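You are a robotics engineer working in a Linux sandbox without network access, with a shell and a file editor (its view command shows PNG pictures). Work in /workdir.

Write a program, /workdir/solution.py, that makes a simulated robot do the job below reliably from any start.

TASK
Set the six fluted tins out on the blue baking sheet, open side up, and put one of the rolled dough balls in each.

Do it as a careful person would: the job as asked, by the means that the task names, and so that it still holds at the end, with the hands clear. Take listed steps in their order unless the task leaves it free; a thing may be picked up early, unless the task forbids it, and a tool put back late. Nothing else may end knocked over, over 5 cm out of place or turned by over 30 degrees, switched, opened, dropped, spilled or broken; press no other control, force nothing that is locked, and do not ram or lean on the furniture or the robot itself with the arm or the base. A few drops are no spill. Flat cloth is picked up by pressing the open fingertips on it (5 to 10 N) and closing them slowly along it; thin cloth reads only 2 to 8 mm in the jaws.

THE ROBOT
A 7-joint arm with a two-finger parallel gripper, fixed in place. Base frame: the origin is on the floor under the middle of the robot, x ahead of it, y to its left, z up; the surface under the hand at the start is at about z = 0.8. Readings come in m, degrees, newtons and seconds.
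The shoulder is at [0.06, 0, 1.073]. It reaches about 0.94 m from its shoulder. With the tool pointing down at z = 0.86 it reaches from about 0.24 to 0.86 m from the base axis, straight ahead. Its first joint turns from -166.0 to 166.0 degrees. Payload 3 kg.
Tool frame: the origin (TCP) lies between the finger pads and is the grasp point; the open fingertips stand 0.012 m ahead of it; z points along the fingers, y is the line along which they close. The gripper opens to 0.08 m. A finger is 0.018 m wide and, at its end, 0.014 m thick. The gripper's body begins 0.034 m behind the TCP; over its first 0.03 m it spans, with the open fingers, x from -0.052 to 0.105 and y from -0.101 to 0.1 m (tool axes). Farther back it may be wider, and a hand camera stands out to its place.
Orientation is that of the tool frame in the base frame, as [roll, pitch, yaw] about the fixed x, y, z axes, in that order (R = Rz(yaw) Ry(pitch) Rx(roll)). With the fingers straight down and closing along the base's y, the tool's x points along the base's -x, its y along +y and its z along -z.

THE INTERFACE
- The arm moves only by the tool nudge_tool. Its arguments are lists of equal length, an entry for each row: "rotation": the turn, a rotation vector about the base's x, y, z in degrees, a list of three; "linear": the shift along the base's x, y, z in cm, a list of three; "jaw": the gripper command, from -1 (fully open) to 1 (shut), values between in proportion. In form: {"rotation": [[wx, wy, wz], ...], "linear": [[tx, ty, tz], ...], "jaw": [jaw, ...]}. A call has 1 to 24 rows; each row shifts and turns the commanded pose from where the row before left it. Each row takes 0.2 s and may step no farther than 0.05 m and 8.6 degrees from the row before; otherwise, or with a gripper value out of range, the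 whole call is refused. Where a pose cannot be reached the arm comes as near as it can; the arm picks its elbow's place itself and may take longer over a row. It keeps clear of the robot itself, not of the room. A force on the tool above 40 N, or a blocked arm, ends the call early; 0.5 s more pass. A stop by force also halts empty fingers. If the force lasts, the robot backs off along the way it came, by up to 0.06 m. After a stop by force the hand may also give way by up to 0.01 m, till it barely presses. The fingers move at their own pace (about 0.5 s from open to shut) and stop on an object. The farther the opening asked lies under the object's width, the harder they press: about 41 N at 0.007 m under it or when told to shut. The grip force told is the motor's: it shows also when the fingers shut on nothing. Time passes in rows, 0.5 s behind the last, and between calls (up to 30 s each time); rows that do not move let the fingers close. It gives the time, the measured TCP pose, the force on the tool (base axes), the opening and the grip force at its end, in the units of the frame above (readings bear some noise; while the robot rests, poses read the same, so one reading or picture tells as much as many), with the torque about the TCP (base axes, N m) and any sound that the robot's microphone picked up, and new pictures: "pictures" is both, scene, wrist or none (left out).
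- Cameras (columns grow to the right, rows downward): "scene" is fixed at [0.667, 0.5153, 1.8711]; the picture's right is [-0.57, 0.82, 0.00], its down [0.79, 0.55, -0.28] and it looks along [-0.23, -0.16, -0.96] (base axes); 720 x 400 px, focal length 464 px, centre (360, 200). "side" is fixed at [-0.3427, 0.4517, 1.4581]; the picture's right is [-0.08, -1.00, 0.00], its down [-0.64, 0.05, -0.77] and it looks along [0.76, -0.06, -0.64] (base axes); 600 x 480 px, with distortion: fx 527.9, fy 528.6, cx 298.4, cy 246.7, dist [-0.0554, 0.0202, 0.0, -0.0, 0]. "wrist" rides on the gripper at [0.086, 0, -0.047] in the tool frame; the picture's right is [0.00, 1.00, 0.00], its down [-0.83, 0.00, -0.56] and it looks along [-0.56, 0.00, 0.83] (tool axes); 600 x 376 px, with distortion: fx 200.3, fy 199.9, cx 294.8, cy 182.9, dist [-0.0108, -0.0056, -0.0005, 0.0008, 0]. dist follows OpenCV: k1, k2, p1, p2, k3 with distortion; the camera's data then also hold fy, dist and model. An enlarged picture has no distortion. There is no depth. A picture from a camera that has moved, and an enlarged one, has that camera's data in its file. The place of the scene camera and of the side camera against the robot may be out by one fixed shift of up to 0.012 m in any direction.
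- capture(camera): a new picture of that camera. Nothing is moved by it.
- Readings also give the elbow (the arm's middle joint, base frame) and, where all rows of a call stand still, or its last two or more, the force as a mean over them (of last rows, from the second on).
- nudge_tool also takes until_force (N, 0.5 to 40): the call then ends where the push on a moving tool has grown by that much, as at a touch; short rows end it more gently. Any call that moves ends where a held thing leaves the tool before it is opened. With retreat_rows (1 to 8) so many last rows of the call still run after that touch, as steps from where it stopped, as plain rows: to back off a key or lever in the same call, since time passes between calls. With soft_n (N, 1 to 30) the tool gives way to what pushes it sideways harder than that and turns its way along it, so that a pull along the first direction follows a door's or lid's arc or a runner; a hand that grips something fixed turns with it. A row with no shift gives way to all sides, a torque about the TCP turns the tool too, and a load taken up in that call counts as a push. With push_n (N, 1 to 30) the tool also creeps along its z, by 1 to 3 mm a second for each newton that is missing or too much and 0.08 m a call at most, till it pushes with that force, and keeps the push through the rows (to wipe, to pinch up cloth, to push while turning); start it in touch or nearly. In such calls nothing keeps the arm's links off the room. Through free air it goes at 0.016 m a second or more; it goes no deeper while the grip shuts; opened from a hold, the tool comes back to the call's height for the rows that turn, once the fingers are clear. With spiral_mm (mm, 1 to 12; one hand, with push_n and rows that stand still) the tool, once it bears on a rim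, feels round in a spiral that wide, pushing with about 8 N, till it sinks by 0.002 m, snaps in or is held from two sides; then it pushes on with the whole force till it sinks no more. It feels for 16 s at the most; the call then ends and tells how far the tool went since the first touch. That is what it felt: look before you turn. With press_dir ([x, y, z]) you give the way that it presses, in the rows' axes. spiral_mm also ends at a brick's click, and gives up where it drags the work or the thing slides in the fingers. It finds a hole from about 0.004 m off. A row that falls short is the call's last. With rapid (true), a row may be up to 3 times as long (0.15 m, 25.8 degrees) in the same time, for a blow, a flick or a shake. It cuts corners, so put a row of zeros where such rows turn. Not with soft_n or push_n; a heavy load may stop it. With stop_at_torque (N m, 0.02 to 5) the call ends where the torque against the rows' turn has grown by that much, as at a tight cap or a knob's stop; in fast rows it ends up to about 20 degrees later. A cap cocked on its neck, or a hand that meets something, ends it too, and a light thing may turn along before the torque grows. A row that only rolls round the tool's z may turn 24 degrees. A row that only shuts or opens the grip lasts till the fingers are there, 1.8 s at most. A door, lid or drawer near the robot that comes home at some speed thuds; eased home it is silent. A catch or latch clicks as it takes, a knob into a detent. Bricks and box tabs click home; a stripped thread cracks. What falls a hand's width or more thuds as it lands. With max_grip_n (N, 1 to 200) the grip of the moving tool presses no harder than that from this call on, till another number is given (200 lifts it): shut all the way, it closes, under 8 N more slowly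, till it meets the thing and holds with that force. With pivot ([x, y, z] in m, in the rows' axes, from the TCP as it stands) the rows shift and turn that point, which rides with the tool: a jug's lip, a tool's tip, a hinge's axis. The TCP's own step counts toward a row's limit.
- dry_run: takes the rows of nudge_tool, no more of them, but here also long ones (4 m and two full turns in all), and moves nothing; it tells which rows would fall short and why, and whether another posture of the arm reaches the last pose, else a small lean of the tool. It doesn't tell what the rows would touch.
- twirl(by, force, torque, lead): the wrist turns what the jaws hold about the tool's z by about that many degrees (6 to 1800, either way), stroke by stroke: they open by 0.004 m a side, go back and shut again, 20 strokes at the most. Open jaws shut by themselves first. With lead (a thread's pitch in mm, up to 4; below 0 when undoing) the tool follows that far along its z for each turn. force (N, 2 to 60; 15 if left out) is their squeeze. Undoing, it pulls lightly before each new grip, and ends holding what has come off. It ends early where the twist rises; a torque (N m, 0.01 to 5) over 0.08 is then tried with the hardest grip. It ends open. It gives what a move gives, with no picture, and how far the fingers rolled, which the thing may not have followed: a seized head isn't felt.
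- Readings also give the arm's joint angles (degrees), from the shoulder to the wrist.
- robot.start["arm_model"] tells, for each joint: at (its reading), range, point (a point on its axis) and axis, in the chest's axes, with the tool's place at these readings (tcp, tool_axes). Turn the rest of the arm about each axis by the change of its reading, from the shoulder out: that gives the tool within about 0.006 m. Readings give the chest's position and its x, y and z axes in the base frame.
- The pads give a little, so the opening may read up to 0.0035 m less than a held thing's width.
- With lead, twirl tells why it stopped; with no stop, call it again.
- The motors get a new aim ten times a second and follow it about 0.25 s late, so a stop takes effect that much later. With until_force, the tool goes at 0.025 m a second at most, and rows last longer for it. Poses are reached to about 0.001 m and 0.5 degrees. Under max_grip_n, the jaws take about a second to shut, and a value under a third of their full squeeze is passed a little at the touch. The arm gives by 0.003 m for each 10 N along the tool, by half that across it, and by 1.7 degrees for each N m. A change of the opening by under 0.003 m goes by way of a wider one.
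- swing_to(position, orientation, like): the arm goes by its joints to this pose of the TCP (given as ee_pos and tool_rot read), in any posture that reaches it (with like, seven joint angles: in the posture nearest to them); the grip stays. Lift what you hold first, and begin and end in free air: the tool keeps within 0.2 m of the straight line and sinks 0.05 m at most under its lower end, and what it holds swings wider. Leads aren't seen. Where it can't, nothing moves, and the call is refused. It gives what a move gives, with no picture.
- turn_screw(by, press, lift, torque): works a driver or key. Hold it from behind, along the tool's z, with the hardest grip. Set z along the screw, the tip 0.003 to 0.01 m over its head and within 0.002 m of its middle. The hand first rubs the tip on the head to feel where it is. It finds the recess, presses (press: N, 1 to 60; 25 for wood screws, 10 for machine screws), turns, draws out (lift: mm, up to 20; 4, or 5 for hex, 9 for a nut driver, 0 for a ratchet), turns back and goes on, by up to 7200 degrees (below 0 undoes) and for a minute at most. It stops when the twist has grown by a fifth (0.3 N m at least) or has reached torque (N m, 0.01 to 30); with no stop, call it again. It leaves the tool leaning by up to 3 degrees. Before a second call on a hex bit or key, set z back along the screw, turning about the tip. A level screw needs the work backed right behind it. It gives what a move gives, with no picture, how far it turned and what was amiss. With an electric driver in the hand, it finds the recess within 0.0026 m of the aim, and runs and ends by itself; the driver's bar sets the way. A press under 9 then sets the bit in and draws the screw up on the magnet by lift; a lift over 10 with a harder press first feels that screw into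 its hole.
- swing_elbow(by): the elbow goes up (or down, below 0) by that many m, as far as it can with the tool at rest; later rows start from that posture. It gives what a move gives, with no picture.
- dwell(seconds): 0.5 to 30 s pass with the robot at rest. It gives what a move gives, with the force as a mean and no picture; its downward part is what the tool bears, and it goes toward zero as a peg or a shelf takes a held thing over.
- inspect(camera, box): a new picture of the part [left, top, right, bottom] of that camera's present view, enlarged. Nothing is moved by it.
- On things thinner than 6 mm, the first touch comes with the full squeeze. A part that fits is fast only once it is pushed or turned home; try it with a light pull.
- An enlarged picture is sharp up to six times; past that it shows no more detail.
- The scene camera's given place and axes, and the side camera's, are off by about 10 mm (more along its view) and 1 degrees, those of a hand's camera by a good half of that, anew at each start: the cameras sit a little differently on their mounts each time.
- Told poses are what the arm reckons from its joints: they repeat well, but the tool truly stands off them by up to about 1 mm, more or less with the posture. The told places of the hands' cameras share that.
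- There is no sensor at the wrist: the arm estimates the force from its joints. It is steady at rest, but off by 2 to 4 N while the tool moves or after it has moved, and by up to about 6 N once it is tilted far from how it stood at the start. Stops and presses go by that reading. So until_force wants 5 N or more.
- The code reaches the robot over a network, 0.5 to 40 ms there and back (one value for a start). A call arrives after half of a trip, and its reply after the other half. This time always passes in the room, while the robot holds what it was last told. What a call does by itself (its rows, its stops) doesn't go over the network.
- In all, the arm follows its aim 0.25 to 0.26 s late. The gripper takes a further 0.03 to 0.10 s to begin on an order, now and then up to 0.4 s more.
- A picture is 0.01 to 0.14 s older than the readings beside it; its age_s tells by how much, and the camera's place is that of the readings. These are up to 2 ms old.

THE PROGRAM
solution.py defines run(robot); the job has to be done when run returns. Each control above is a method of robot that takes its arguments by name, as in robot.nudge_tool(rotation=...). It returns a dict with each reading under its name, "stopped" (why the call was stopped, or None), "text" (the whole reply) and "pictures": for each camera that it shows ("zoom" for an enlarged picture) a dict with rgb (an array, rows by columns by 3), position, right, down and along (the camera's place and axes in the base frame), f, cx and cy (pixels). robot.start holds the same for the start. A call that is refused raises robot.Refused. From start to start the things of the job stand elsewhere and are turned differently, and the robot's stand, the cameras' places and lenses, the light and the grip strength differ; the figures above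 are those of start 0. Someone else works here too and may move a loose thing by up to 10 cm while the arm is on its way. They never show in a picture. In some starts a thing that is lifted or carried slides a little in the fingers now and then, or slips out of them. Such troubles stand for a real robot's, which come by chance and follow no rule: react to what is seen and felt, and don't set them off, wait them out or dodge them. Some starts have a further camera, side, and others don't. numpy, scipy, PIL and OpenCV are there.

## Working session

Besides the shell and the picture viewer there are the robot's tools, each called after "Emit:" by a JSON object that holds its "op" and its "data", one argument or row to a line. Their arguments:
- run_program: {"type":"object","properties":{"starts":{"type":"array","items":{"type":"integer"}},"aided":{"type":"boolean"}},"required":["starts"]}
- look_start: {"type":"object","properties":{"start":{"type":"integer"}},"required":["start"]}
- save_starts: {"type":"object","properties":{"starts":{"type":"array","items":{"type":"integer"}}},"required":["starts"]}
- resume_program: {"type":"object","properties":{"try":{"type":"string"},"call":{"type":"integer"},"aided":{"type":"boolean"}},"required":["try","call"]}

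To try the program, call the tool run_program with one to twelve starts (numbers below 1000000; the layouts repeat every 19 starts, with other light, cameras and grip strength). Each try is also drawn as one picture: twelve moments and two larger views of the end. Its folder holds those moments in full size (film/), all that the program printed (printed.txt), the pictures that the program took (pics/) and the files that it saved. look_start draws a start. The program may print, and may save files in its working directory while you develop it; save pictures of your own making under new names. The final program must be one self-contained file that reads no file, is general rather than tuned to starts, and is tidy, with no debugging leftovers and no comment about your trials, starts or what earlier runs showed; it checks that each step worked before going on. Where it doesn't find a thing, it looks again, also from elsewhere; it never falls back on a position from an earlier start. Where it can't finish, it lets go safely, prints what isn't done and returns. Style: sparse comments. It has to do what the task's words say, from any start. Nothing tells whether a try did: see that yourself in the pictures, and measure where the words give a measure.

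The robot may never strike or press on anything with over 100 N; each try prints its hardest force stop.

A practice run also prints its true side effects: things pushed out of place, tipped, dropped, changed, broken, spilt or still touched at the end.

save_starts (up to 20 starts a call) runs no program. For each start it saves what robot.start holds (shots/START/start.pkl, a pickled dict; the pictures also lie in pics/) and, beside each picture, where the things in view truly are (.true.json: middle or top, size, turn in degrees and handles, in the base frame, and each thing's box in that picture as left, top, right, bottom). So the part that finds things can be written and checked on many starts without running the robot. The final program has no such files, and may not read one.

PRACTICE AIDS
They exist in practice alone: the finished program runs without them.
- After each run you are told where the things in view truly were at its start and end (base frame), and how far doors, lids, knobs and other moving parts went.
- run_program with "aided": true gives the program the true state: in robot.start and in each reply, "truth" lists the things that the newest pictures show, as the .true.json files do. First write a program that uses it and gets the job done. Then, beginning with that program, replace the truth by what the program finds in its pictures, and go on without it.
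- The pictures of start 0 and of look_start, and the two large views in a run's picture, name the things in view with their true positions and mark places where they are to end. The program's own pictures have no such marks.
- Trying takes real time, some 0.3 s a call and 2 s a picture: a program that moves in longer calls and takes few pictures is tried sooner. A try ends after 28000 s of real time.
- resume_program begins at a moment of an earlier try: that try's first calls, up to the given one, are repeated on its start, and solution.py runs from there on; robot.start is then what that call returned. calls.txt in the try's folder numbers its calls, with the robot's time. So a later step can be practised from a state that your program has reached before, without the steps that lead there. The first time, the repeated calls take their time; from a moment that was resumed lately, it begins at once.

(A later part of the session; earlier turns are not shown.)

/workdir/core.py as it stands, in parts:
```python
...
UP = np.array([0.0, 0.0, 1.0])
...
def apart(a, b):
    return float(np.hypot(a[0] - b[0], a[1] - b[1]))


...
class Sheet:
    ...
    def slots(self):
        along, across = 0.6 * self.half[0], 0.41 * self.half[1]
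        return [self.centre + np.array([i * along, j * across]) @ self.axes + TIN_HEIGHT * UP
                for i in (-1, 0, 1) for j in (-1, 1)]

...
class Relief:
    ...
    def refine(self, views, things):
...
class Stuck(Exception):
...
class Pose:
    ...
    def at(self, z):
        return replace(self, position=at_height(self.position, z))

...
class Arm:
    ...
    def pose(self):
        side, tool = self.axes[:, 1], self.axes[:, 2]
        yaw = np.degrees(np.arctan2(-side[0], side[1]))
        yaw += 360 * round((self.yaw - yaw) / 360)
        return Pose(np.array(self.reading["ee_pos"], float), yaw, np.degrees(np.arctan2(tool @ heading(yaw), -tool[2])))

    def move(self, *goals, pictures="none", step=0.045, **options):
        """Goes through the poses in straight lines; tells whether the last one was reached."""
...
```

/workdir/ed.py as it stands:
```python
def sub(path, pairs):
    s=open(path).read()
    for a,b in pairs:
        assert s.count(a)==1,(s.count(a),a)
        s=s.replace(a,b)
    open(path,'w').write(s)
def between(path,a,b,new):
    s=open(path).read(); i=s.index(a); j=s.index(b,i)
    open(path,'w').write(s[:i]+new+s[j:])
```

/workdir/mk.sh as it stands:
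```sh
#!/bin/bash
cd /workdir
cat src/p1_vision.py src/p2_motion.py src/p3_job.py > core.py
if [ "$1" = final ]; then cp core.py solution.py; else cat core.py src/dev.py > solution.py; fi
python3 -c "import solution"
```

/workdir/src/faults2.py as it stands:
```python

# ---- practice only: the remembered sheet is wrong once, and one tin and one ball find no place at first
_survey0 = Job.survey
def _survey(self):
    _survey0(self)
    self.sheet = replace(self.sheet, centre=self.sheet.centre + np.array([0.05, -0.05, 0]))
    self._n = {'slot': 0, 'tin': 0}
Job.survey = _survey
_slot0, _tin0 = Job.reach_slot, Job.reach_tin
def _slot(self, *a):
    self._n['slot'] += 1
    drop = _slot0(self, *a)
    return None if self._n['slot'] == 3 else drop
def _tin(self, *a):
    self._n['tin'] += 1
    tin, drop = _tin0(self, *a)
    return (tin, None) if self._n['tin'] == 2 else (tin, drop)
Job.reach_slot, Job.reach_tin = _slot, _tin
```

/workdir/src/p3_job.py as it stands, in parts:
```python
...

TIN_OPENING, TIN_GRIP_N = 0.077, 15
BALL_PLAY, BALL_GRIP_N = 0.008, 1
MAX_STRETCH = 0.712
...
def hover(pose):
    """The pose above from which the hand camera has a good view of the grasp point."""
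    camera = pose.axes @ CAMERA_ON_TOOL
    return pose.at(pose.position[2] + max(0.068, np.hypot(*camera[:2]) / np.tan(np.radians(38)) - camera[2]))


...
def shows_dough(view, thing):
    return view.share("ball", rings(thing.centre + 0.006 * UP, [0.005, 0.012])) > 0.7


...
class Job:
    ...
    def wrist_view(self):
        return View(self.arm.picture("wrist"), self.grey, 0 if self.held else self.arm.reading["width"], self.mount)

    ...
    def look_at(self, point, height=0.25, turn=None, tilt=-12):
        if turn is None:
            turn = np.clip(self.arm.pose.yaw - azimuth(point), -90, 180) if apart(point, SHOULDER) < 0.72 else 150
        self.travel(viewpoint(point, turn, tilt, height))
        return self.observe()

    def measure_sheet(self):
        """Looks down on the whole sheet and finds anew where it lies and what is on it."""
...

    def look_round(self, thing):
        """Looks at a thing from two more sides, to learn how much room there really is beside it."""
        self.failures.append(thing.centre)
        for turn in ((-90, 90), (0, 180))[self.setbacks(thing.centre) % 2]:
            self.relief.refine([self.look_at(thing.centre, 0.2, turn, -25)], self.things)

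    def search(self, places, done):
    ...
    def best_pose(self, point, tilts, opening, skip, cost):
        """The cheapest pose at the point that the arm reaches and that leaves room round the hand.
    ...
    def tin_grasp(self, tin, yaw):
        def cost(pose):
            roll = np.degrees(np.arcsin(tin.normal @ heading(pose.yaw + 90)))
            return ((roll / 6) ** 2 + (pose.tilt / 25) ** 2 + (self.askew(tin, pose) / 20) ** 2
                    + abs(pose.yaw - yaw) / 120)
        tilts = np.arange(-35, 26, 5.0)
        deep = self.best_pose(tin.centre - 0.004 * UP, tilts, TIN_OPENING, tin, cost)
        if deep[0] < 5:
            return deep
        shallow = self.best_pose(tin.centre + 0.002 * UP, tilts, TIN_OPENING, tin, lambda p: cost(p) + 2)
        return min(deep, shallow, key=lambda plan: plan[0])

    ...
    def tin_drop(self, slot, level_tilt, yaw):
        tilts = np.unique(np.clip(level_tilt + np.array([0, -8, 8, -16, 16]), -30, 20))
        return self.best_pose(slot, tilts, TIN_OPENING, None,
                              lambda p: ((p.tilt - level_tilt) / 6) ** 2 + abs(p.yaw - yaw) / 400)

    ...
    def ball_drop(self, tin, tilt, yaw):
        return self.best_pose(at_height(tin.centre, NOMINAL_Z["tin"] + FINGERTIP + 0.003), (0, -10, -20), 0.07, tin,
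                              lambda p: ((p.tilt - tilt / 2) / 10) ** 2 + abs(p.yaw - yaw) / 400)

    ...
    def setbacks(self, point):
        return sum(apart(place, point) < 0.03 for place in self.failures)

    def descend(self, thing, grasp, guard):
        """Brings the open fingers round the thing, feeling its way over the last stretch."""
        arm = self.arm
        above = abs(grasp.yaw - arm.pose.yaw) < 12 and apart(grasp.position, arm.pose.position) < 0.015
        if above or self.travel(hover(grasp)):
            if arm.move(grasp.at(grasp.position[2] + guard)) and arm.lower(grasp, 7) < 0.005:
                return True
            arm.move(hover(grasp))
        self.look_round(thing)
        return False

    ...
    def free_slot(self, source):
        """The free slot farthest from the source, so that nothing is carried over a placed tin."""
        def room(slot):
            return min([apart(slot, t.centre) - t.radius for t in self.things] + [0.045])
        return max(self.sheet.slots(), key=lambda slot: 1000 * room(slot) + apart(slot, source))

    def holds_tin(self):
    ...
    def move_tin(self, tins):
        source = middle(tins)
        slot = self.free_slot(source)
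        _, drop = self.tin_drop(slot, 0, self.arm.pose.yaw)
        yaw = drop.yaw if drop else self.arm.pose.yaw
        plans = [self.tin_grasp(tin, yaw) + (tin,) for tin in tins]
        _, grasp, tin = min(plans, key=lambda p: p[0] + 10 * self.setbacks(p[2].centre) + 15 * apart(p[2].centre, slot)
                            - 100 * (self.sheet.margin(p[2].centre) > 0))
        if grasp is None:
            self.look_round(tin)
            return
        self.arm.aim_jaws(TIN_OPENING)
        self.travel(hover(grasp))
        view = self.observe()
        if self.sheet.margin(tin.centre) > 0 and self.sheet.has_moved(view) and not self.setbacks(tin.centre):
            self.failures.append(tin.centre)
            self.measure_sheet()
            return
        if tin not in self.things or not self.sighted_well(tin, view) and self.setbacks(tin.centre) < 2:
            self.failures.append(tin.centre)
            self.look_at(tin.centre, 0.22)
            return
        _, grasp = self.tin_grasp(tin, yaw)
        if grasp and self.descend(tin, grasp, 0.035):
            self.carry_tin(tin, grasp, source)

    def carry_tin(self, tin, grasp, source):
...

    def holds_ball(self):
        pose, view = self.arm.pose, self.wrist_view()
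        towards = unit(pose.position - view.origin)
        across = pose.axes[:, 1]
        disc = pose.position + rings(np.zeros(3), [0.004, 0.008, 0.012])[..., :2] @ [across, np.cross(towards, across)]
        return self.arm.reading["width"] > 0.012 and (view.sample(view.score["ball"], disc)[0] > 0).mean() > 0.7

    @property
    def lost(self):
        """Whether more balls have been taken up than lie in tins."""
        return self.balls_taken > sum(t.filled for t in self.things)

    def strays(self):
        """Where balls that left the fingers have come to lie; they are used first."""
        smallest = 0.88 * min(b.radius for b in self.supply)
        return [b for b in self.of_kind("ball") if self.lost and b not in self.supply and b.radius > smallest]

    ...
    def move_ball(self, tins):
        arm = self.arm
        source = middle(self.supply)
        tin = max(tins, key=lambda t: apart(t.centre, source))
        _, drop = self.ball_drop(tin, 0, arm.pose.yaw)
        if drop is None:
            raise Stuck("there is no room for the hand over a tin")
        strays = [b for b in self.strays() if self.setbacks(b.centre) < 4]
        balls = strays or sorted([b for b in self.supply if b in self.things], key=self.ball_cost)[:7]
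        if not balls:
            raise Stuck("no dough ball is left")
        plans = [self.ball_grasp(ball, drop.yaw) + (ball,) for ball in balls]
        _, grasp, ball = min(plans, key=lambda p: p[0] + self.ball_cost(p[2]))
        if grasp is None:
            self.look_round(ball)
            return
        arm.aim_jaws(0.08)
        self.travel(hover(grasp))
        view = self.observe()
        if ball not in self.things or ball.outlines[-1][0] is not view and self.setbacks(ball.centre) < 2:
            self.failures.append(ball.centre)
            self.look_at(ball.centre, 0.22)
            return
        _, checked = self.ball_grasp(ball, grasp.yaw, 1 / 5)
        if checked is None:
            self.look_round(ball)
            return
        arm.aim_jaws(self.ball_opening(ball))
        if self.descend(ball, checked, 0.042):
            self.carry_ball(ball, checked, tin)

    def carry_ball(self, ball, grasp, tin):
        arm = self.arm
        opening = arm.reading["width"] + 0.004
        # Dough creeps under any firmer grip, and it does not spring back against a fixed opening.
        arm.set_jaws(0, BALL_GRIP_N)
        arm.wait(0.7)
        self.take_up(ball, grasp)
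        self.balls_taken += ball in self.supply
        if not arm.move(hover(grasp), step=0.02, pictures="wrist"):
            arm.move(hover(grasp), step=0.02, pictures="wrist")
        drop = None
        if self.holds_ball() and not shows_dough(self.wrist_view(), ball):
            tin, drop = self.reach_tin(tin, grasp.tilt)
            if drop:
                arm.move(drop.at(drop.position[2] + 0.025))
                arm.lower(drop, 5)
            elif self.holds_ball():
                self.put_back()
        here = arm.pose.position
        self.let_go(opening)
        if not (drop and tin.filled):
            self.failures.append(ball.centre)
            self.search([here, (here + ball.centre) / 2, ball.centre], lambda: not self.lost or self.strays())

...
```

View /workdir/tmp/a.png

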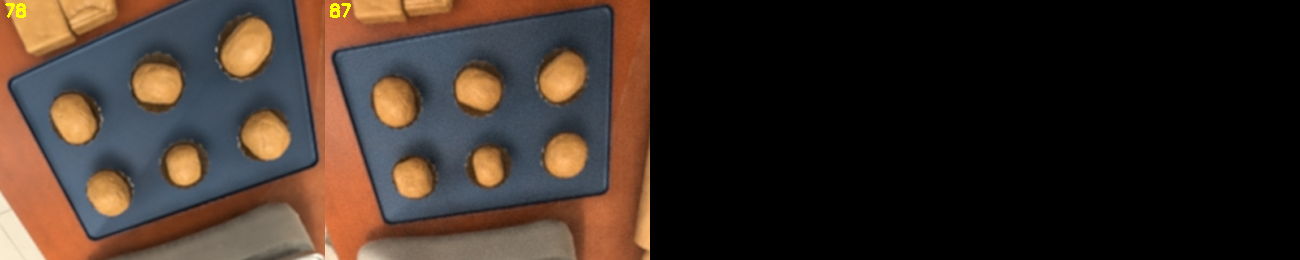

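```bash
cd /workdir && sed -n 272,302p runs/016_start78/log.txt | cut -c1-170; echo; sed -n 207,268p runs/016_start87/log.txt | cut -c1-170
```

```text
move_ball [5]
  #136 t=264.8 rows=24 [0.2192, -0.464, 0.8924] w=0.0795 ff=0.1 F [0.0, 1.5, -1.2] j7=3 {}  
  #137 t=266.7 rows=7 [0.2262, -0.4824, 0.8843] w=0.0795 ff=0.1 F [-0.5, 1.4, -0.8] j7=39 {'pictures': 'wrist'}  
observe
descend ball[0.2267, -0.482, 0.8196] r=0.0285 lean=0 n=5 pose[0.2267, -0.482, 0.8164] yaw=-136 rel=-65 tilt=-20 L=0.460 0.0420
  #138 t=267.6 rows=1 [0.2274, -0.4816, 0.8573] w=0.0676 ff=0.0 F [-0.5, 1.3, -0.3] j7=37 {}  
  #139 t=269.9 rows=9 [0.2261, -0.4822, 0.817] w=0.0676 ff=0.1 F [0.4, -0.4, -2.6] j7=34 {'until_force': 7}  
carry_ball ball[0.2267, -0.482, 0.8196] r=0.0285 lean=0 n=5 pose[0.2267, -0.482, 0.8164] yaw=-136 rel=-65 tilt=-20 L=0.460 tin[-0.0156, -0.6569, 0.8272] r=0.0314 lean=1 n
  #140 t=271.8 rows=1 [0.2264, -0.482, 0.8175] w=0.0490 ff=0.7 F [0.8, -0.9, -1.7] j7=34 {'max_grip_n': 1}  
  #142 t=274.4 rows=4 [0.2268, -0.4816, 0.8831] w=0.0455 ff=0.5 F [0.3, -0.6, -3.5] j7=40 {'pictures': 'wrist'}  
  #143 t=275.3 rows=1 [0.2269, -0.4817, 0.8836] w=0.0713 ff=0.1 F [-0.2, 0.1, -2.7] j7=40 {'max_grip_n': 200}  
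  #144 t=276.1 rows=1 [0.2269, -0.4815, 0.9001] w=0.0713 ff=0.1 F [-0.6, -1.5, -3.4] j7=41 {'pictures': 'wrist'}  
observe
     new ball[0.2255, -0.4808, 0.8173] r=0.0286 lean=0 n=1
search [3] 
move_ball [5]
  #145 swing_elbow [0.2269, -0.4816, 0.9002] [-57.1, 14.3, -18.8, 126.9, 27.7, 53.4, 40.8] -> [-57.1, 14.3, -18.8, 126.9, 27.6, 53.5, 40.8] 
  #146 t=278.3 rows=3 [0.2256, -0.481, 0.8847] w=0.0800 ff=0.0 F [0.3, 0.9, 0.0] j7=32 {'pictures': 'wrist'}  
observe
descend ball[0.2261, -0.4812, 0.8198] r=0.0279 lean=0 n=2 pose[0.2261, -0.4812, 0.816] yaw=-116 rel=-45 tilt=-10 L=0.450 0.0420
  #147 t=279.3 rows=1 [0.2251, -0.4814, 0.8572] w=0.0690 ff=0.1 F [0.9, -1.0, -1.5] j7=29 {}  
  #148 t=281.6 rows=9 [0.2265, -0.4806, 0.816] w=0.0690 ff=0.0 F [-1.0, 0.5, -0.6] j7=26 {'until_force': 7}  
carry_ball ball[0.2261, -0.4812, 0.8198] r=0.0279 lean=0 n=2 pose[0.2261, -0.4812, 0.816] yaw=-116 rel=-45 tilt=-10 L=0.450 tin[-0.0156, -0.6569, 0.8272] r=0.0314 lean=1 
  #149 t=284.0 rows=1 [0.2265, -0.4806, 0.8161] w=0.0447 ff=1.2 F [-1.2, 0.8, -1.0] j7=26 {'max_grip_n': 1}  
  #151 t=286.5 rows=4 [0.2258, -0.4814, 0.8833] w=0.0389 ff=1.4 F [-0.8, -0.3, -4.1] j7=31 {'pictures': 'wrist'}  
detour pose[0.2258, -0.4814, 0.8833] yaw=-116 rel=-45 tilt=-10 L=0.449 pose[-0.0156, -0.6569, 0.892] yaw=-127 rel=-30 tilt=0 L=0.574
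     bend [-0.1, 0.0]
  #152 t=289.8 rows=13 [-0.0158, -0.6565, 0.8924] w=0.0386 ff=0.6 F [-1.1, -0.8, -1.1] j7=18 {'pictures': 'wrist'}  
observe
  #153 t=290.7 rows=1 [-0.0156, -0.6573, 0.8667] w=0.0386 ff=1.3 F [0.0, -0.3, -1.8] j7=17 {}  
  #154 t=292.2 rows=5 [-0.0148, -0.6568, 0.8427] w=0.0386 ff=1.1 F [-0.5, -1.4, 0.4] j7=16 {'until_force': 5}  

  #101 t=207.8 rows=2 [0.7888, -0.2325, 0.9642] w=0.0605 ff=0.0 F [0.0, 1.9, -3.7] j7=65 {}  
  #102 t=212.1 rows=1 [0.7888, -0.2325, 0.9642] w=0.0000 ff=8.4 F [-0.4, 1.2, -3.3] j7=65 {'pictures': 'wrist'}  
observe
     new ball[0.8015, -0.1934, 0.8172] r=0.0283 lean=0 n=1
  #103 t=213.6 rows=1 [0.7888, -0.2325, 0.9642] w=0.0713 ff=0.0 F [-0.6, 1.3, -3.5] j7=65 {'max_grip_n': 200}  
  #104 t=214.3 rows=1 [0.7888, -0.2324, 0.9641] w=0.0713 ff=0.0 F [1.0, -0.8, -3.5] j7=65 {'pictures': 'wrist'}  
observe
search [3] 
move_ball [6]
  #105 t=216.8 rows=8 [0.8016, -0.1931, 0.927] w=0.0799 ff=0.1 F [0.2, 1.3, -2.5] j7=17 {'pictures': 'wrist'}  
observe
descend ball[0.8013, -0.1935, 0.8174] r=0.0284 lean=0 n=3 pose[0.8013, -0.1935, 0.8172] yaw=-25 rel=-10 tilt=20 L=0.619 0.0420
  #106 t=218.2 rows=2 [0.8009, -0.1938, 0.8587] w=0.0670 ff=0.0 F [0.3, 1.6, -3.5] j7=18 {}  
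  #107 t=220.5 rows=9 [0.8016, -0.1933, 0.8213] w=0.0670 ff=0.1 F [-1.0, 2.8, 3.4] j7=18 {'until_force': 7}  
carry_ball ball[0.8013, -0.1935, 0.8174] r=0.0284 lean=0 n=3 pose[0.8013, -0.1935, 0.8172] yaw=-25 rel=-10 tilt=20 L=0.619 tin[0.712, -0.3366, 0.8229] r=0.0316 lean=10 n=
  #108 t=226.0 rows=1 [0.8013, -0.1952, 0.8217] w=0.0581 ff=1.2 F [0.2, -1.4, 4.0] j7=18 {'max_grip_n': 1}  
  #110 t=229.0 rows=6 [0.8007, -0.1927, 0.9218] w=0.0365 ff=0.0 F [0.7, 2.1, -1.6] j7=16 {'pictures': 'wrist'}  
  #111 t=230.0 rows=1 [0.801, -0.1917, 0.9224] w=0.0708 ff=0.0 F [-0.3, 2.2, -2.3] j7=16 {'max_grip_n': 200}  
  #112 t=230.7 rows=1 [0.8004, -0.1933, 0.9409] w=0.0708 ff=0.0 F [-0.6, 1.6, -2.0] j7=16 {'pictures': 'wrist'}  
observe
     new ball[0.802, -0.1932, 0.8173] r=0.0286 lean=0 n=1
search [3] 
move_ball [6]
  #113 t=232.1 rows=2 [0.8025, -0.1929, 0.9068] w=0.0799 ff=0.1 F [0.2, 0.7, -0.5] j7=13 {'pictures': 'wrist'}  
observe
descend ball[0.802, -0.1933, 0.8173] r=0.0286 lean=0 n=2 pose[0.802, -0.1933, 0.8185] yaw=-25 rel=-10 tilt=10 L=0.647 0.0420
  #114 t=233.3 rows=2 [0.8024, -0.193, 0.8594] w=0.0679 ff=0.2 F [-0.7, 1.4, -1.0] j7=14 {}  
  #115 t=235.7 rows=9 [0.8024, -0.1931, 0.821] w=0.0679 ff=0.2 F [-2.3, 2.2, 2.7] j7=14 {'until_force': 7}  
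carry_ball ball[0.802, -0.1933, 0.8173] r=0.0286 lean=0 n=2 pose[0.802, -0.1933, 0.8185] yaw=-25 rel=-10 tilt=10 L=0.647 tin[0.712, -0.3366, 0.8229] r=0.0316 lean=10 n=3
  #116 t=241.2 rows=1 [0.802, -0.194, 0.8205] w=0.0595 ff=0.6 F [0.3, -2.7, 1.1] j7=14 {'max_grip_n': 1}  
  #118 t=244.1 rows=5 [0.8017, -0.1927, 0.904] w=0.0401 ff=0.0 F [-1.4, 0.3, -2.9] j7=14 {'pictures': 'wrist'}  
  #119 t=245.0 rows=1 [0.8018, -0.1928, 0.9046] w=0.0720 ff=0.2 F [-0.2, -0.7, -2.2] j7=14 {'max_grip_n': 200}  
  #120 t=245.8 rows=1 [0.8022, -0.1923, 0.9189] w=0.0720 ff=0.0 F [0.6, 0.7, -1.2] j7=14 {'pictures': 'wrist'}  
observe
     new ball[0.8028, -0.1926, 0.8173] r=0.0286 lean=0 n=1
search [3] 
move_ball [6]
  #121 t=246.9 rows=1 [0.8024, -0.1935, 0.9051] w=0.0799 ff=0.0 F [-0.3, 1.6, -1.5] j7=14 {'pictures': 'wrist'}  
observe
descend ball[0.8028, -0.1926, 0.8173] r=0.0286 lean=0 n=2 pose[0.8028, -0.1926, 0.8171] yaw=-25 rel=-10 tilt=10 L=0.648 0.0420
  #122 t=248.0 rows=2 [0.8029, -0.1925, 0.8586] w=0.0670 ff=0.1 F [0.2, 0.6, -2.6] j7=15 {}  
  #123 t=250.4 rows=9 [0.8034, -0.1926, 0.8207] w=0.0670 ff=0.1 F [-3.0, 2.4, 2.8] j7=15 {'until_force': 7}  
carry_ball ball[0.8028, -0.1926, 0.8173] r=0.0286 lean=0 n=2 pose[0.8028, -0.1926, 0.8171] yaw=-25 rel=-10 tilt=10 L=0.648 tin[0.712, -0.3366, 0.8229] r=0.0316 lean=10 n=
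  #124 t=255.9 rows=1 [0.8033, -0.1934, 0.821] w=0.0586 ff=1.0 F [0.0, -0.6, 1.6] j7=14 {'max_grip_n': 1}  
  #126 t=258.7 rows=5 [0.8021, -0.1912, 0.9006] w=0.0432 ff=0.0 F [0.2, -0.7, -1.4] j7=14 {'pictures': 'wrist'}  
  #127 t=259.6 rows=1 [0.8025, -0.1915, 0.901] w=0.0713 ff=0.1 F [0.4, -0.1, -1.7] j7=14 {'max_grip_n': 200}  
  #128 t=260.4 rows=1 [0.8018, -0.1913, 0.9192] w=0.0713 ff=0.1 F [1.6, 1.0, -0.6] j7=14 {'pictures': 'wrist'}  
observe
     new ball[0.8031, -0.1918, 0.8173] r=0.0287 lean=0 n=1
search [3] 
move_ball [6]
  #129 t=261.9 rows=1 [0.8035, -0.1915, 0.9049] w=0.0799 ff=0.0 F [-0.6, 0.7, -2.7] j7=14 {'pictures': 'wrist'}  
observe
descend ball[0.8033, -0.1919, 0.8173] r=0.0285 lean=0 n=2 pose[0.8033, -0.1919, 0.8161] yaw=-24 rel=-10 tilt=10 L=0.648 0.0420
  #130 t=263.0 rows=2 [0.8039, -0.1922, 0.8593] w=0.0670 ff=0.0 F [-0.5, 2.4, -2.1] j7=14 {}  
  #131 t=265.7 rows=9 [0.8034, -0.1924, 0.8211] w=0.0670 ff=0.0 F [0.5, 1.4, -0.6] j7=14 {'until_force': 7} stopped in row 9: the force on the tool changed by as much as 
carry_ball ball[0.8033, -0.1919, 0.8173] r=0.0285 lean=0 n=2 pose[0.8033, -0.1919, 0.8161] yaw=-24 rel=-10 tilt=10 L=0.648 tin[0.712, -0.3366, 0.8229] r=0.0316 lean=10 n=
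  #132 t=267.8 rows=1 [0.8024, -0.1918, 0.8213] w=0.0468 ff=0.8 F [-0.5, -0.4, -1.4] j7=14 {'max_grip_n': 1}  
  #134 t=271.1 rows=5 [0.8032, -0.1921, 0.9031] w=0.0430 ff=0.9 F [0.6, 0.1, -1.7] j7=14 {'pictures': 'wrist'}  
detour pose[0.8032, -0.1921, 0.9031] yaw=-25 rel=-10 tilt=10 L=0.646 pose[0.712, -0.3366, 0.892] yaw=-97 rel=-70 tilt=0 L=0.646
     bend [0.02, 0.0]
FAULT ball 5 14
```

```bash
cd /workdir && python3 - <<'E'
from ed import *
between('src/p3_job.py','    def holds_ball(self):','    @property\n    def lost','''    def holds_ball(self):
        """Under the light grip, empty fingers take seconds to shut, so they must also have stopped."""
        before = self.arm.reading["width"]
        self.arm.move(self.arm.pose)
        return self.arm.reading["width"] > max(0.012, before - 0.003)

''')
sub('src/p3_job.py',[
('''        opening = arm.reading["width"] + 0.004
''','''        opening = arm.reading["width"] + 0.004
        short = arm.pose.position[2] - grasp.position[2]
        if short > 0.0025:
            # Fingertips that bear on the board or the sheet would not close.
            arm.move(arm.pose.at(arm.pose.position[2] + short))
'''),
('''        if not arm.move(hover(grasp), step=0.02, pictures="wrist"):
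            arm.move(hover(grasp), step=0.02, pictures="wrist")
        drop = None
        if self.holds_ball() and not shows_dough(self.wrist_view(), ball):
''','''        if not arm.move(hover(grasp), step=0.02):
            arm.move(hover(grasp), step=0.02)
        drop = None
        if self.holds_ball():
'''),
])
E
./mk.sh && cat core.py src/dev.py src/faults2.py > solution.py && python3 -c "import solution"; sed -n '/def carry_ball/,/# ---- the whole/p' src/p3_job.py
```

```text
    def carry_ball(self, ball, grasp, tin):
        arm = self.arm
        opening = arm.reading["width"] + 0.004
        short = arm.pose.position[2] - grasp.position[2]
        if short > 0.0025:
            # Fingertips that bear on the board or the sheet would not close.
            arm.move(arm.pose.at(arm.pose.position[2] + short))
        # Dough creeps under any firmer grip, and it does not spring back against a fixed opening.
        arm.set_jaws(0, BALL_GRIP_N)
        arm.wait(0.7)
        self.take_up(ball, grasp)
        self.balls_taken += ball in self.supply
        if not arm.move(hover(grasp), step=0.02):
            arm.move(hover(grasp), step=0.02)
        drop = None
        if self.holds_ball():
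            tin, drop = self.reach_tin(tin, grasp.tilt)
            if drop:
                arm.move(drop.at(drop.position[2] + 0.025))
                arm.lower(drop, 5)
            elif self.holds_ball():
                self.put_back()
        here = arm.pose.position
        self.let_go(opening)
        if not (drop and tin.filled):
            self.failures.append(ball.centre)
            self.search([here, (here + ball.centre) / 2, ball.centre], lambda: not self.lost or self.strays())

    def reach_tin(self, tin, tilt):
        """Carries the ball over this or another empty tin; gives that tin and the pose for letting go, or None."""
        for _ in range(4):
            _, drop = self.ball_drop(tin, tilt, self.arm.pose.yaw)
            if drop is None:
                break
            arrived = self.travel(drop.at(drop.position[2] + 0.05))
            self.observe()
            if not self.holds_ball():
                break
            if tin not in self.things or tin.filled:
                self.measure_sheet()
                if not self.empty_tins():
                    break
                tin = min(self.empty_tins(), key=lambda t: apart(t.centre, self.arm.pose.position))
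            elif arrived and apart(tin.centre, drop.position) < 0.015:
                return tin, replace(drop, position=at_height(tin.centre, drop.position[2]))
        return tin, None

    # ---- the whole
```

Emit:
{"op": "run_program", "data": {
  "starts": [100,104]
}}

```text
start 100: the program ran to its end; ended at 531 s after 299 calls; force stops 0; side effects: none; picture: runs/017_start100/film.png
truly, at the start (base frame, m): blue baking sheet middle [0.561, 0.167, 0.804], turned -45.0 degrees; fluted tin middle [0.39, 0.412, 0.82], turned -45.0 degrees; fluted tin middle [0.502, 0.311, 0.816], turned -63.0 degrees; fluted tin middle [0.301, 0.374, 0.812], turned -160.0 degrees; fluted tin middle [0.519, 0.408, 0.82], turned -45.0 degrees; fluted tin middle [0.493, 0.592, 0.817], turned -159.0 degrees; fluted tin middle [0.455, 0.489, 0.82], turned -26.0 degrees; dough ball middle [0.213, 0.659, 0.818]; dough ball middle [0.216, 0.592, 0.819]; dough ball middle [0.293, 0.552, 0.82]; dough ball middle [0.352, 0.501, 0.82]; dough ball middle [0.104, 0.711, 0.819]; dough ball middle [0.148, 0.631, 0.82]; dough ball middle [0.236, 0.51, 0.817]; dough ball middle [0.032, 0.705, 0.819]; dough ball middle [0.07, 0.628, 0.82]
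truly, at the end (base frame, m): blue baking sheet middle [0.563, 0.17, 0.804], turned -45.0 degrees; fluted tin middle [0.394, 0.413, 0.82], turned -45.0 degrees; fluted tin middle [0.506, 0.314, 0.816], turned -56.0 degrees; fluted tin middle [0.306, 0.374, 0.812], turned -160.0 degrees; fluted tin middle [0.518, 0.405, 0.82], turned -46.0 degrees; fluted tin middle [0.485, 0.594, 0.816], turned -158.0 degrees; fluted tin middle [0.455, 0.492, 0.82], turned -27.0 degrees; dough ball middle [0.213, 0.659, 0.818]; dough ball middle [0.216, 0.592, 0.819]; dough ball middle [0.293, 0.552, 0.82]; dough ball middle [0.352, 0.501, 0.82]; dough ball middle [0.104, 0.711, 0.819]; dough ball middle [0.148, 0.631, 0.82]; dough ball middle [0.236, 0.51, 0.817]; dough ball middle [0.032, 0.705, 0.819]; dough ball middle [0.07, 0.628, 0.82]
Not finished: 0 of 6 tins are on the sheet, 0 of them with a ball.
calls 299 tin 30/30 ball 0/0 looks 15 real 1179s

start 104: the program ran to its end; ended at 506 s after 296 calls; force stops 0; side effects: none; picture: runs/017_start104/film.png
truly, at the start (base frame, m): blue baking sheet middle [0.707, 0.156, 0.804], turned -45.0 degrees; fluted tin middle [0.495, 0.374, 0.816], turned 74.0 degrees; fluted tin middle [0.614, 0.318, 0.82], turned -67.0 degrees; fluted tin middle [0.628, 0.506, 0.82], turned 134.0 degrees; fluted tin middle [0.527, 0.59, 0.812], turned 144.0 degrees; fluted tin middle [0.669, 0.584, 0.818], turned -43.0 degrees; fluted tin middle [0.722, 0.47, 0.82], turned -45.0 degrees; dough ball middle [0.354, 0.659, 0.818]; dough ball middle [0.358, 0.592, 0.819]; dough ball middle [0.434, 0.552, 0.82]; dough ball middle [0.493, 0.501, 0.82]; dough ball middle [0.246, 0.711, 0.819]; dough ball middle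 [0.29, 0.631, 0.82]; dough ball middle [0.378, 0.51, 0.817]; dough ball middle [0.174, 0.705, 0.819]; dough ball middle [0.211, 0.628, 0.82]
truly, at the end (base frame, m): blue baking sheet middle [0.707, 0.156, 0.804], turned -45.0 degrees; fluted tin middle [0.495, 0.37, 0.816], turned 73.0 degrees; fluted tin middle [0.618, 0.318, 0.82], turned -65.0 degrees; fluted tin middle [0.633, 0.502, 0.82], turned 134.0 degrees; fluted tin middle [0.531, 0.588, 0.812], turned 142.0 degrees; fluted tin middle [0.679, 0.588, 0.816], turned -42.0 degrees; fluted tin middle [0.727, 0.465, 0.82], turned -45.0 degrees; dough ball middle [0.354, 0.659, 0.818]; dough ball middle [0.358, 0.592, 0.819]; dough ball middle [0.434, 0.552, 0.82]; dough ball middle [0.493, 0.501, 0.82]; dough ball middle [0.246, 0.711, 0.819]; dough ball middle [0.29, 0.631, 0.82]; dough ball middle [0.378, 0.51, 0.817]; dough ball middle [0.174, 0.705, 0.819]; dough ball middle [0.211, 0.628, 0.82]
Not finished: 0 of 6 tins are on the sheet, 0 of them with a ball.
calls 296 tin 29/30 ball 0/0 looks 16 real 887s
```

```bash
cd /workdir && sed -n 30,110p runs/017_start100/log.txt | cut -c1-200
```

```text
  #8 t=27.1 rows=4 [0.5187, 0.4073, 0.8949] w=0.0770 ff=0.0 F [-0.1, 1.1, -0.2] j7=-82 {'pictures': 'wrist'}  
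observe
descend tin[0.5186, 0.4065, 0.8315] r=0.0316 lean=3 n=6 pose[0.5186, 0.4065, 0.8275] yaw=127 rel=85 tilt=0 L=0.526 0.0350
  #9 t=28.2 rows=1 [0.518, 0.4055, 0.8624] w=0.0770 ff=0.1 F [0.1, 0.9, 1.1] j7=-82 {}  
  #10 t=30.1 rows=7 [0.5192, 0.4061, 0.8274] w=0.0770 ff=0.0 F [-0.3, 0.5, -1.3] j7=-82 {'until_force': 7}  
carry_tin tin[0.5186, 0.4065, 0.8315] r=0.0316 lean=3 n=6 pose[0.5186, 0.4065, 0.8275] yaw=127 rel=85 tilt=0 L=0.526 [0.4434, 0.4298, 0.8284]
  #11 t=31.4 rows=1 [0.5192, 0.4061, 0.8274] w=0.0602 ff=13.7 F [0.7, 0.2, -0.9] j7=-82 {'max_grip_n': 15}  
  #12 t=32.4 rows=2 [0.5181, 0.4061, 0.8632] w=0.0602 ff=13.6 F [2.0, 1.2, -1.7] j7=-82 {}  
put_back
detour pose[0.5181, 0.4061, 0.8632] yaw=126 rel=85 tilt=-0 L=0.524 pose[0.5186, 0.4065, 0.8955] yaw=127 rel=85 tilt=0 L=0.526
     bend [0.0, -0.08]
  #13 t=33.2 rows=1 [0.5187, 0.407, 0.896] w=0.0602 ff=14.1 F [0.2, 1.1, -0.2] j7=-83 {'pictures': 'wrist'}  
  #14 t=36.5 rows=14 [0.5194, 0.4066, 0.8302] w=0.0602 ff=14.0 F [-0.8, 0.5, -1.6] j7=-81 {'until_force': 5}  
  #15 t=37.5 rows=1 [0.5194, 0.4066, 0.8302] w=0.0772 ff=0.1 F [0.5, 0.6, -2.0] j7=-81 {'max_grip_n': 200}  
  #16 t=38.6 rows=3 [0.5188, 0.4068, 0.8995] w=0.0772 ff=0.1 F [0.5, 1.8, -2.5] j7=-82 {'pictures': 'wrist'}  
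observe
     new tin[0.5168, 0.4071, 0.8293] r=0.0317 lean=2 n=1
search [3] 
move_tin [6]
  #17 t=42.0 rows=4 [0.3897, 0.41, 0.8951] w=0.0772 ff=0.1 F [0.5, -0.1, -1.0] j7=-77 {'pictures': 'wrist'}  
observe
descend tin[0.39, 0.4105, 0.8313] r=0.0318 lean=2 n=6 pose[0.39, 0.4105, 0.8273] yaw=131 rel=80 tilt=0 L=0.440 0.0350
  #18 t=43.3 rows=1 [0.3897, 0.4108, 0.8628] w=0.0772 ff=0.1 F [2.0, 0.0, -1.4] j7=-76 {}  
  #19 t=45.4 rows=8 [0.3904, 0.4116, 0.8274] w=0.0772 ff=0.0 F [0.0, 0.4, -0.2] j7=-76 {'until_force': 7}  
carry_tin tin[0.39, 0.4105, 0.8313] r=0.0318 lean=2 n=6 pose[0.39, 0.4105, 0.8273] yaw=131 rel=80 tilt=0 L=0.440 [0.443, 0.43, 0.8282]
  #20 t=46.9 rows=1 [0.3904, 0.4116, 0.8274] w=0.0608 ff=13.8 F [-0.3, 0.7, 0.7] j7=-76 {'max_grip_n': 15}  
  #21 t=47.8 rows=2 [0.3905, 0.4091, 0.8625] w=0.0608 ff=13.6 F [0.9, -2.1, -1.2] j7=-76 {}  
put_back
detour pose[0.3905, 0.4091, 0.8625] yaw=131 rel=80 tilt=-0 L=0.438 pose[0.39, 0.4105, 0.8953] yaw=131 rel=80 tilt=0 L=0.440
     bend [0.0, -0.08]
  #22 t=48.6 rows=1 [0.3896, 0.4112, 0.8954] w=0.0608 ff=14.0 F [2.2, 0.5, -0.9] j7=-77 {'pictures': 'wrist'}  
  #23 t=52.0 rows=14 [0.3901, 0.4116, 0.8301] w=0.0608 ff=13.8 F [0.3, 1.3, -1.4] j7=-74 {'until_force': 5}  
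  #24 t=52.9 rows=1 [0.3901, 0.4115, 0.8302] w=0.0768 ff=0.0 F [-0.7, 0.9, 0.3] j7=-74 {'max_grip_n': 200}  
  #25 t=54.0 rows=3 [0.3894, 0.4114, 0.8997] w=0.0768 ff=0.1 F [1.4, 1.1, -0.8] j7=-76 {'pictures': 'wrist'}  
observe
     new tin[0.3902, 0.4109, 0.8305] r=0.0317 lean=2 n=1
search [3] 
move_tin [6]
  #26 t=57.4 rows=6 [0.5042, 0.3085, 0.9238] w=0.0768 ff=0.0 F [2.4, 1.7, -2.5] j7=-144 {'pictures': 'wrist'}  
observe
descend tin[0.5044, 0.3083, 0.8282] r=0.0317 lean=14 n=6 pose[0.5044, 0.3083, 0.8249] yaw=170 rel=135 tilt=15 L=0.495 0.0350
  #27 t=58.7 rows=2 [0.5048, 0.3084, 0.8604] w=0.0768 ff=0.0 F [1.2, 1.7, -0.6] j7=-143 {}  
  #28 t=60.8 rows=8 [0.5042, 0.3081, 0.8246] w=0.0768 ff=0.0 F [0.1, -0.5, -0.7] j7=-144 {'until_force': 7}  
carry_tin tin[0.5044, 0.3083, 0.8282] r=0.0317 lean=14 n=6 pose[0.5044, 0.3083, 0.8249] yaw=170 rel=135 tilt=15 L=0.495 [0.4431, 0.4299, 0.8286]
  #29 t=62.3 rows=1 [0.5041, 0.3081, 0.8245] w=0.0565 ff=13.2 F [0.2, -0.8, -0.6] j7=-144 {'max_grip_n': 15}  
  #30 t=63.2 rows=2 [0.5039, 0.3083, 0.8609] w=0.0564 ff=13.9 F [0.9, 0.6, -0.9] j7=-143 {}  
put_back
detour pose[0.5039, 0.3083, 0.8609] yaw=170 rel=135 tilt=15 L=0.495 pose[0.5044, 0.3083, 0.9237] yaw=170 rel=135 tilt=15 L=0.499
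     bend [0.0, 0.0]
  #31 t=64.4 rows=2 [0.5045, 0.3079, 0.9246] w=0.0564 ff=13.8 F [1.0, -0.2, -1.6] j7=-143 {'pictures': 'wrist'}  
  #32 t=69.0 rows=20 [0.5046, 0.3085, 0.826] w=0.0564 ff=13.7 F [1.4, 0.0, -0.7] j7=-144 {'until_force': 5}  
  #33 t=69.9 rows=1 [0.5046, 0.3085, 0.826] w=0.0774 ff=0.0 F [2.3, 0.2, -0.4] j7=-144 {'max_grip_n': 200}  
  #34 t=71.4 rows=5 [0.5041, 0.3081, 0.9294] w=0.0774 ff=0.0 F [2.1, 0.5, -2.4] j7=-142 {'pictures': 'wrist'}  
observe
     new tin[0.5062, 0.3104, 0.8281] r=0.0317 lean=16 n=1
search [3] 
move_tin [6]
  #35 t=75.0 rows=6 [0.455, 0.4883, 0.8955] w=0.0774 ff=0.0 F [1.1, 1.0, -1.2] j7=-116 {'pictures': 'wrist'}  
observe
descend tin[0.4552, 0.4885, 0.8312] r=0.0318 lean=1 n=6 pose[0.4552, 0.4885, 0.8272] yaw=171 rel=120 tilt=0 L=0.542 0.0350
  #36 t=76.2 rows=1 [0.4555, 0.4886, 0.8629] w=0.0774 ff=0.0 F [0.2, 0.4, -1.3] j7=-115 {}  
  #37 t=78.3 rows=8 [0.4553, 0.4881, 0.8259] w=0.0774 ff=0.0 F [1.0, 0.5, -0.2] j7=-114 {'until_force': 7}  
carry_tin tin[0.4552, 0.4885, 0.8312] r=0.0318 lean=1 n=6 pose[0.4552, 0.4885, 0.8272] yaw=171 rel=120 tilt=0 L=0.542 [0.4435, 0.4302, 0.8286]
  #38 t=79.8 rows=1 [0.4553, 0.4881, 0.826] w=0.0593 ff=13.4 F [1.2, 0.4, -1.9] j7=-114 {'max_grip_n': 15}  
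  #39 t=80.7 rows=2 [0.4551, 0.4888, 0.8635] w=0.0593 ff=13.2 F [1.7, -0.2, -2.5] j7=-115 {}  
put_back
detour pose[0.4551, 0.4888, 0.8635] yaw=171 rel=120 tilt=0 L=0.541 pose[0.4552, 0.4885, 0.8952] yaw=171 rel=120 tilt=0 L=0.541
     bend [0.0, -0.08]
  #40 t=81.7 rows=1 [0.4555, 0.4886, 0.8954] w=0.0593 ff=12.6 F [2.2, 3.1, -1.4] j7=-115 {'pictures': 'wrist'}  
  #41 t=85.0 rows=14 [0.4555, 0.4883, 0.8293] w=0.0593 ff=12.8 F [0.2, 0.3, -1.6] j7=-114 {'until_force': 5}  
  #42 t=86.0 rows=1 [0.4555, 0.4884, 0.8293] w=0.0773 ff=0.2 F [0.0, 1.2, -1.5] j7=-114 {'max_grip_n': 200}  
  #43 t=87.1 rows=3 [0.4555, 0.4886, 0.9004] w=0.0773 ff=0.0 F [0.4, -0.2, -2.2] j7=-116 {'pictures': 'wrist'}  
observe
     new tin[0.4545, 0.4883, 0.8309] r=0.0317 lean=2 n=1
search [3] 
move_tin [6]
  #44 t=90.5 rows=5 [0.4906, 0.5928, 0.8917] w=0.0773 ff=0.0 F [1.2, 0.2, -1.0] j7=-76 {'pictures': 'wrist'}  
observe
descend tin[0.4906, 0.5933, 0.8278] r=0.0316 lean=15 n=5 pose[0.4906, 0.5933, 0.8238] yaw=139 rel=85 tilt=-10 L=0.650 0.0350
  #45 t=91.7 rows=1 [0.4903, 0.5933, 0.8587] w=0.0773 ff=0.1 F [0.0, -0.1, -2.6] j7=-76 {}  
  #46 t=93.7 rows=7 [0.4904, 0.5931, 0.824] w=0.0773 ff=0.1 F [2.0, 0.6, -2.4] j7=-75 {'until_force': 7}  
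```

```bash
cd /workdir && python3 - <<'E'
from ed import *
sub('src/p3_job.py',[
('''    def look_round(self, thing):
        """Looks at a thing from two more sides, to learn how much room there really is beside it."""
        self.failures.append(thing.centre)
        for turn in ((-90, 90), (0, 180))[self.setbacks(thing.centre) % 2]:
            self.relief.refine([self.look_at(thing.centre, 0.2, turn, -25)], self.things)
''','''    def look_round(self, place):
        """Looks at a place from two more sides, to learn how much room there really is beside it."""
        self.failures.append(place)
        for turn in ((-90, 90), (0, 180))[self.setbacks(place) % 2]:
            self.relief.refine([self.look_at(place, 0.2, turn, -25)], self.things)
'''),
('''        self.look_round(thing)
        return False''','''        self.look_round(thing.centre)
        return False'''),
('''        return max(self.sheet.slots(), key=lambda slot: 1000 * room(slot) + apart(slot, source))
''','''        return max(self.sheet.slots(), key=lambda slot: 1000 * room(slot) + apart(slot, source) - self.setbacks(slot))
'''),
('''        _, drop = self.tin_drop(slot, 0, self.arm.pose.yaw)
        yaw = drop.yaw if drop else self.arm.pose.yaw
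        plans = [self.tin_grasp(tin, yaw) + (tin,) for tin in tins]
''','''        _, drop = self.tin_drop(slot - TIN_GRIP_DEPTH * UP, 0, self.arm.pose.yaw)
        if drop is None:
            self.look_round(slot)
            self.measure_sheet()
            return
        plans = [self.tin_grasp(tin, drop.yaw) + (tin,) for tin in tins]
'''),
('''            self.look_round(tin)
''','''            self.look_round(tin.centre)
'''),
('''        _, grasp = self.tin_grasp(tin, yaw)
        if grasp and self.descend(tin, grasp, 0.035):
            self.carry_tin(tin, grasp, source)
''','''        _, grasp = self.tin_grasp(tin, drop.yaw)
        if grasp is None:
            self.look_round(tin.centre)
        elif self.descend(tin, grasp, 0.035):
            self.carry_tin(tin, grasp, source)
'''),
('''        deep = self.best_pose(tin.centre - 0.004 * UP,''','''        deep = self.best_pose(tin.centre - TIN_GRIP_DEPTH * UP,'''),
('''TIN_OPENING, TIN_GRIP_N = 0.077, 15
''','''TIN_OPENING, TIN_GRIP_DEPTH, TIN_GRIP_N = 0.077, 0.004, 15
'''),
('''        tin = max(tins, key=lambda t: apart(t.centre, source))
        _, drop = self.ball_drop(tin, 0, arm.pose.yaw)
        if drop is None:
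            raise Stuck("there is no room for the hand over a tin")
''','''        tin = max(tins, key=lambda t: apart(t.centre, source) - self.setbacks(t.centre))
        _, drop = self.ball_drop(tin, 0, arm.pose.yaw)
        if drop is None:
            self.look_round(tin.centre)
            return
'''),
('''        if grasp is None:
            self.look_round(ball)
''','''        if grasp is None:
            self.look_round(ball.centre)
'''),
('''        if checked is None:
            self.look_round(ball)
''','''        if checked is None:
            self.look_round(ball.centre)
'''),
])
sub('src/faults2.py',[
('''    self.sheet = replace(self.sheet, centre=self.sheet.centre + np.array([0.05, -0.05, 0]))
''','''    way = np.array([0.05, -0.05, 0]) if self.sheet.centre[0] < 0.6 else np.array([-0.07, 0.0, 0])
    self.sheet = replace(self.sheet, centre=self.sheet.centre + way)
''')])
E
grep -n "look_round" src/p3_job.py; ./mk.sh && cat core.py src/dev.py src/faults2.py > solution.py && python3 -c "import solution"
```

```text
192:    def look_round(self, place):
316:        self.look_round(thing.centre)
362:            self.look_round(slot)
369:            self.look_round(tin.centre)
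384:            self.look_round(tin.centre)
451:            self.look_round(tin.centre)
460:            self.look_round(ball.centre)
471:            self.look_round(ball.centre)
```

Emit:
{"op": "run_program", "data": {
  "starts": [100,104]
}}

```text
start 100: the program ran to its end; ended at 346 s after 181 calls; force stops 0; side effects: none; picture: runs/018_start100/film.png
truly, at the start (base frame, m): blue baking sheet middle [0.561, 0.167, 0.804], turned -45.0 degrees; fluted tin middle [0.39, 0.412, 0.82], turned -45.0 degrees; fluted tin middle [0.502, 0.311, 0.816], turned -63.0 degrees; fluted tin middle [0.301, 0.374, 0.812], turned -160.0 degrees; fluted tin middle [0.519, 0.408, 0.82], turned -45.0 degrees; fluted tin middle [0.493, 0.592, 0.817], turned -159.0 degrees; fluted tin middle [0.455, 0.489, 0.82], turned -26.0 degrees; dough ball middle [0.213, 0.659, 0.818]; dough ball middle [0.216, 0.592, 0.819]; dough ball middle [0.293, 0.552, 0.82]; dough ball middle [0.352, 0.501, 0.82]; dough ball middle [0.104, 0.711, 0.819]; dough ball middle [0.148, 0.631, 0.82]; dough ball middle [0.236, 0.51, 0.817]; dough ball middle [0.032, 0.705, 0.819]; dough ball middle [0.07, 0.628, 0.82]
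truly, at the end (base frame, m): blue baking sheet middle [0.562, 0.167, 0.804], turned -45.0 degrees; fluted tin middle [0.601, 0.271, 0.816], turned -46.0 degrees; fluted tin middle [0.598, 0.137, 0.816], turned -73.0 degrees; fluted tin middle [0.457, 0.129, 0.816], turned 146.0 degrees; fluted tin middle [0.525, 0.063, 0.816], turned -46.0 degrees; fluted tin middle [0.53, 0.2, 0.816], turned 180.0 degrees; fluted tin middle [0.666, 0.206, 0.816], turned -58.0 degrees; dough ball middle [0.529, 0.2, 0.827]; dough ball middle [0.456, 0.129, 0.829]; dough ball middle [0.526, 0.062, 0.833]; dough ball middle [0.667, 0.206, 0.831]; dough ball middle [0.104, 0.711, 0.819]; dough ball middle [0.148, 0.631, 0.82]; dough ball middle [0.598, 0.136, 0.828]; dough ball middle [0.032, 0.705, 0.819]; dough ball middle [0.07, 0.628, 0.82]
calls 181 tin 7/8 ball 7/7 looks 4 real 1270s

start 104: the program ran to its end; ended at 357 s after 195 calls; force stops 0; side effects: none; picture: runs/018_start104/film.png
truly, at the start (base frame, m): blue baking sheet middle [0.707, 0.156, 0.804], turned -45.0 degrees; fluted tin middle [0.495, 0.374, 0.816], turned 74.0 degrees; fluted tin middle [0.614, 0.318, 0.82], turned -67.0 degrees; fluted tin middle [0.628, 0.506, 0.82], turned 134.0 degrees; fluted tin middle [0.527, 0.59, 0.812], turned 144.0 degrees; fluted tin middle [0.669, 0.584, 0.818], turned -43.0 degrees; fluted tin middle [0.722, 0.47, 0.82], turned -45.0 degrees; dough ball middle [0.354, 0.659, 0.818]; dough ball middle [0.358, 0.592, 0.819]; dough ball middle [0.434, 0.552, 0.82]; dough ball middle [0.493, 0.501, 0.82]; dough ball middle [0.246, 0.711, 0.819]; dough ball middle [0.29, 0.631, 0.82]; dough ball middle [0.378, 0.51, 0.817]; dough ball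 middle [0.174, 0.705, 0.819]; dough ball middle [0.211, 0.628, 0.82]
truly, at the end (base frame, m): blue baking sheet middle [0.707, 0.156, 0.804], turned -45.0 degrees; fluted tin middle [0.603, 0.119, 0.816], turned 20.0 degrees; fluted tin middle [0.669, 0.052, 0.816], turned 153.0 degrees; fluted tin middle [0.74, 0.125, 0.816], turned 152.0 degrees; fluted tin middle [0.812, 0.196, 0.816], turned 104.0 degrees; fluted tin middle [0.673, 0.192, 0.816], turned -150.0 degrees; fluted tin middle [0.744, 0.261, 0.816], turned -45.0 degrees; dough ball middle [0.603, 0.119, 0.827]; dough ball middle [0.744, 0.261, 0.828]; dough ball middle [0.669, 0.051, 0.833]; dough ball middle [0.811, 0.196, 0.832]; dough ball middle [0.246, 0.711, 0.819]; dough ball middle [0.29, 0.631, 0.82]; dough ball middle [0.741, 0.125, 0.827]; dough ball middle [0.174, 0.705, 0.819]; dough ball middle [0.211, 0.628, 0.82]
calls 195 tin 7/7 ball 8/8 looks 2 real 1210s
```

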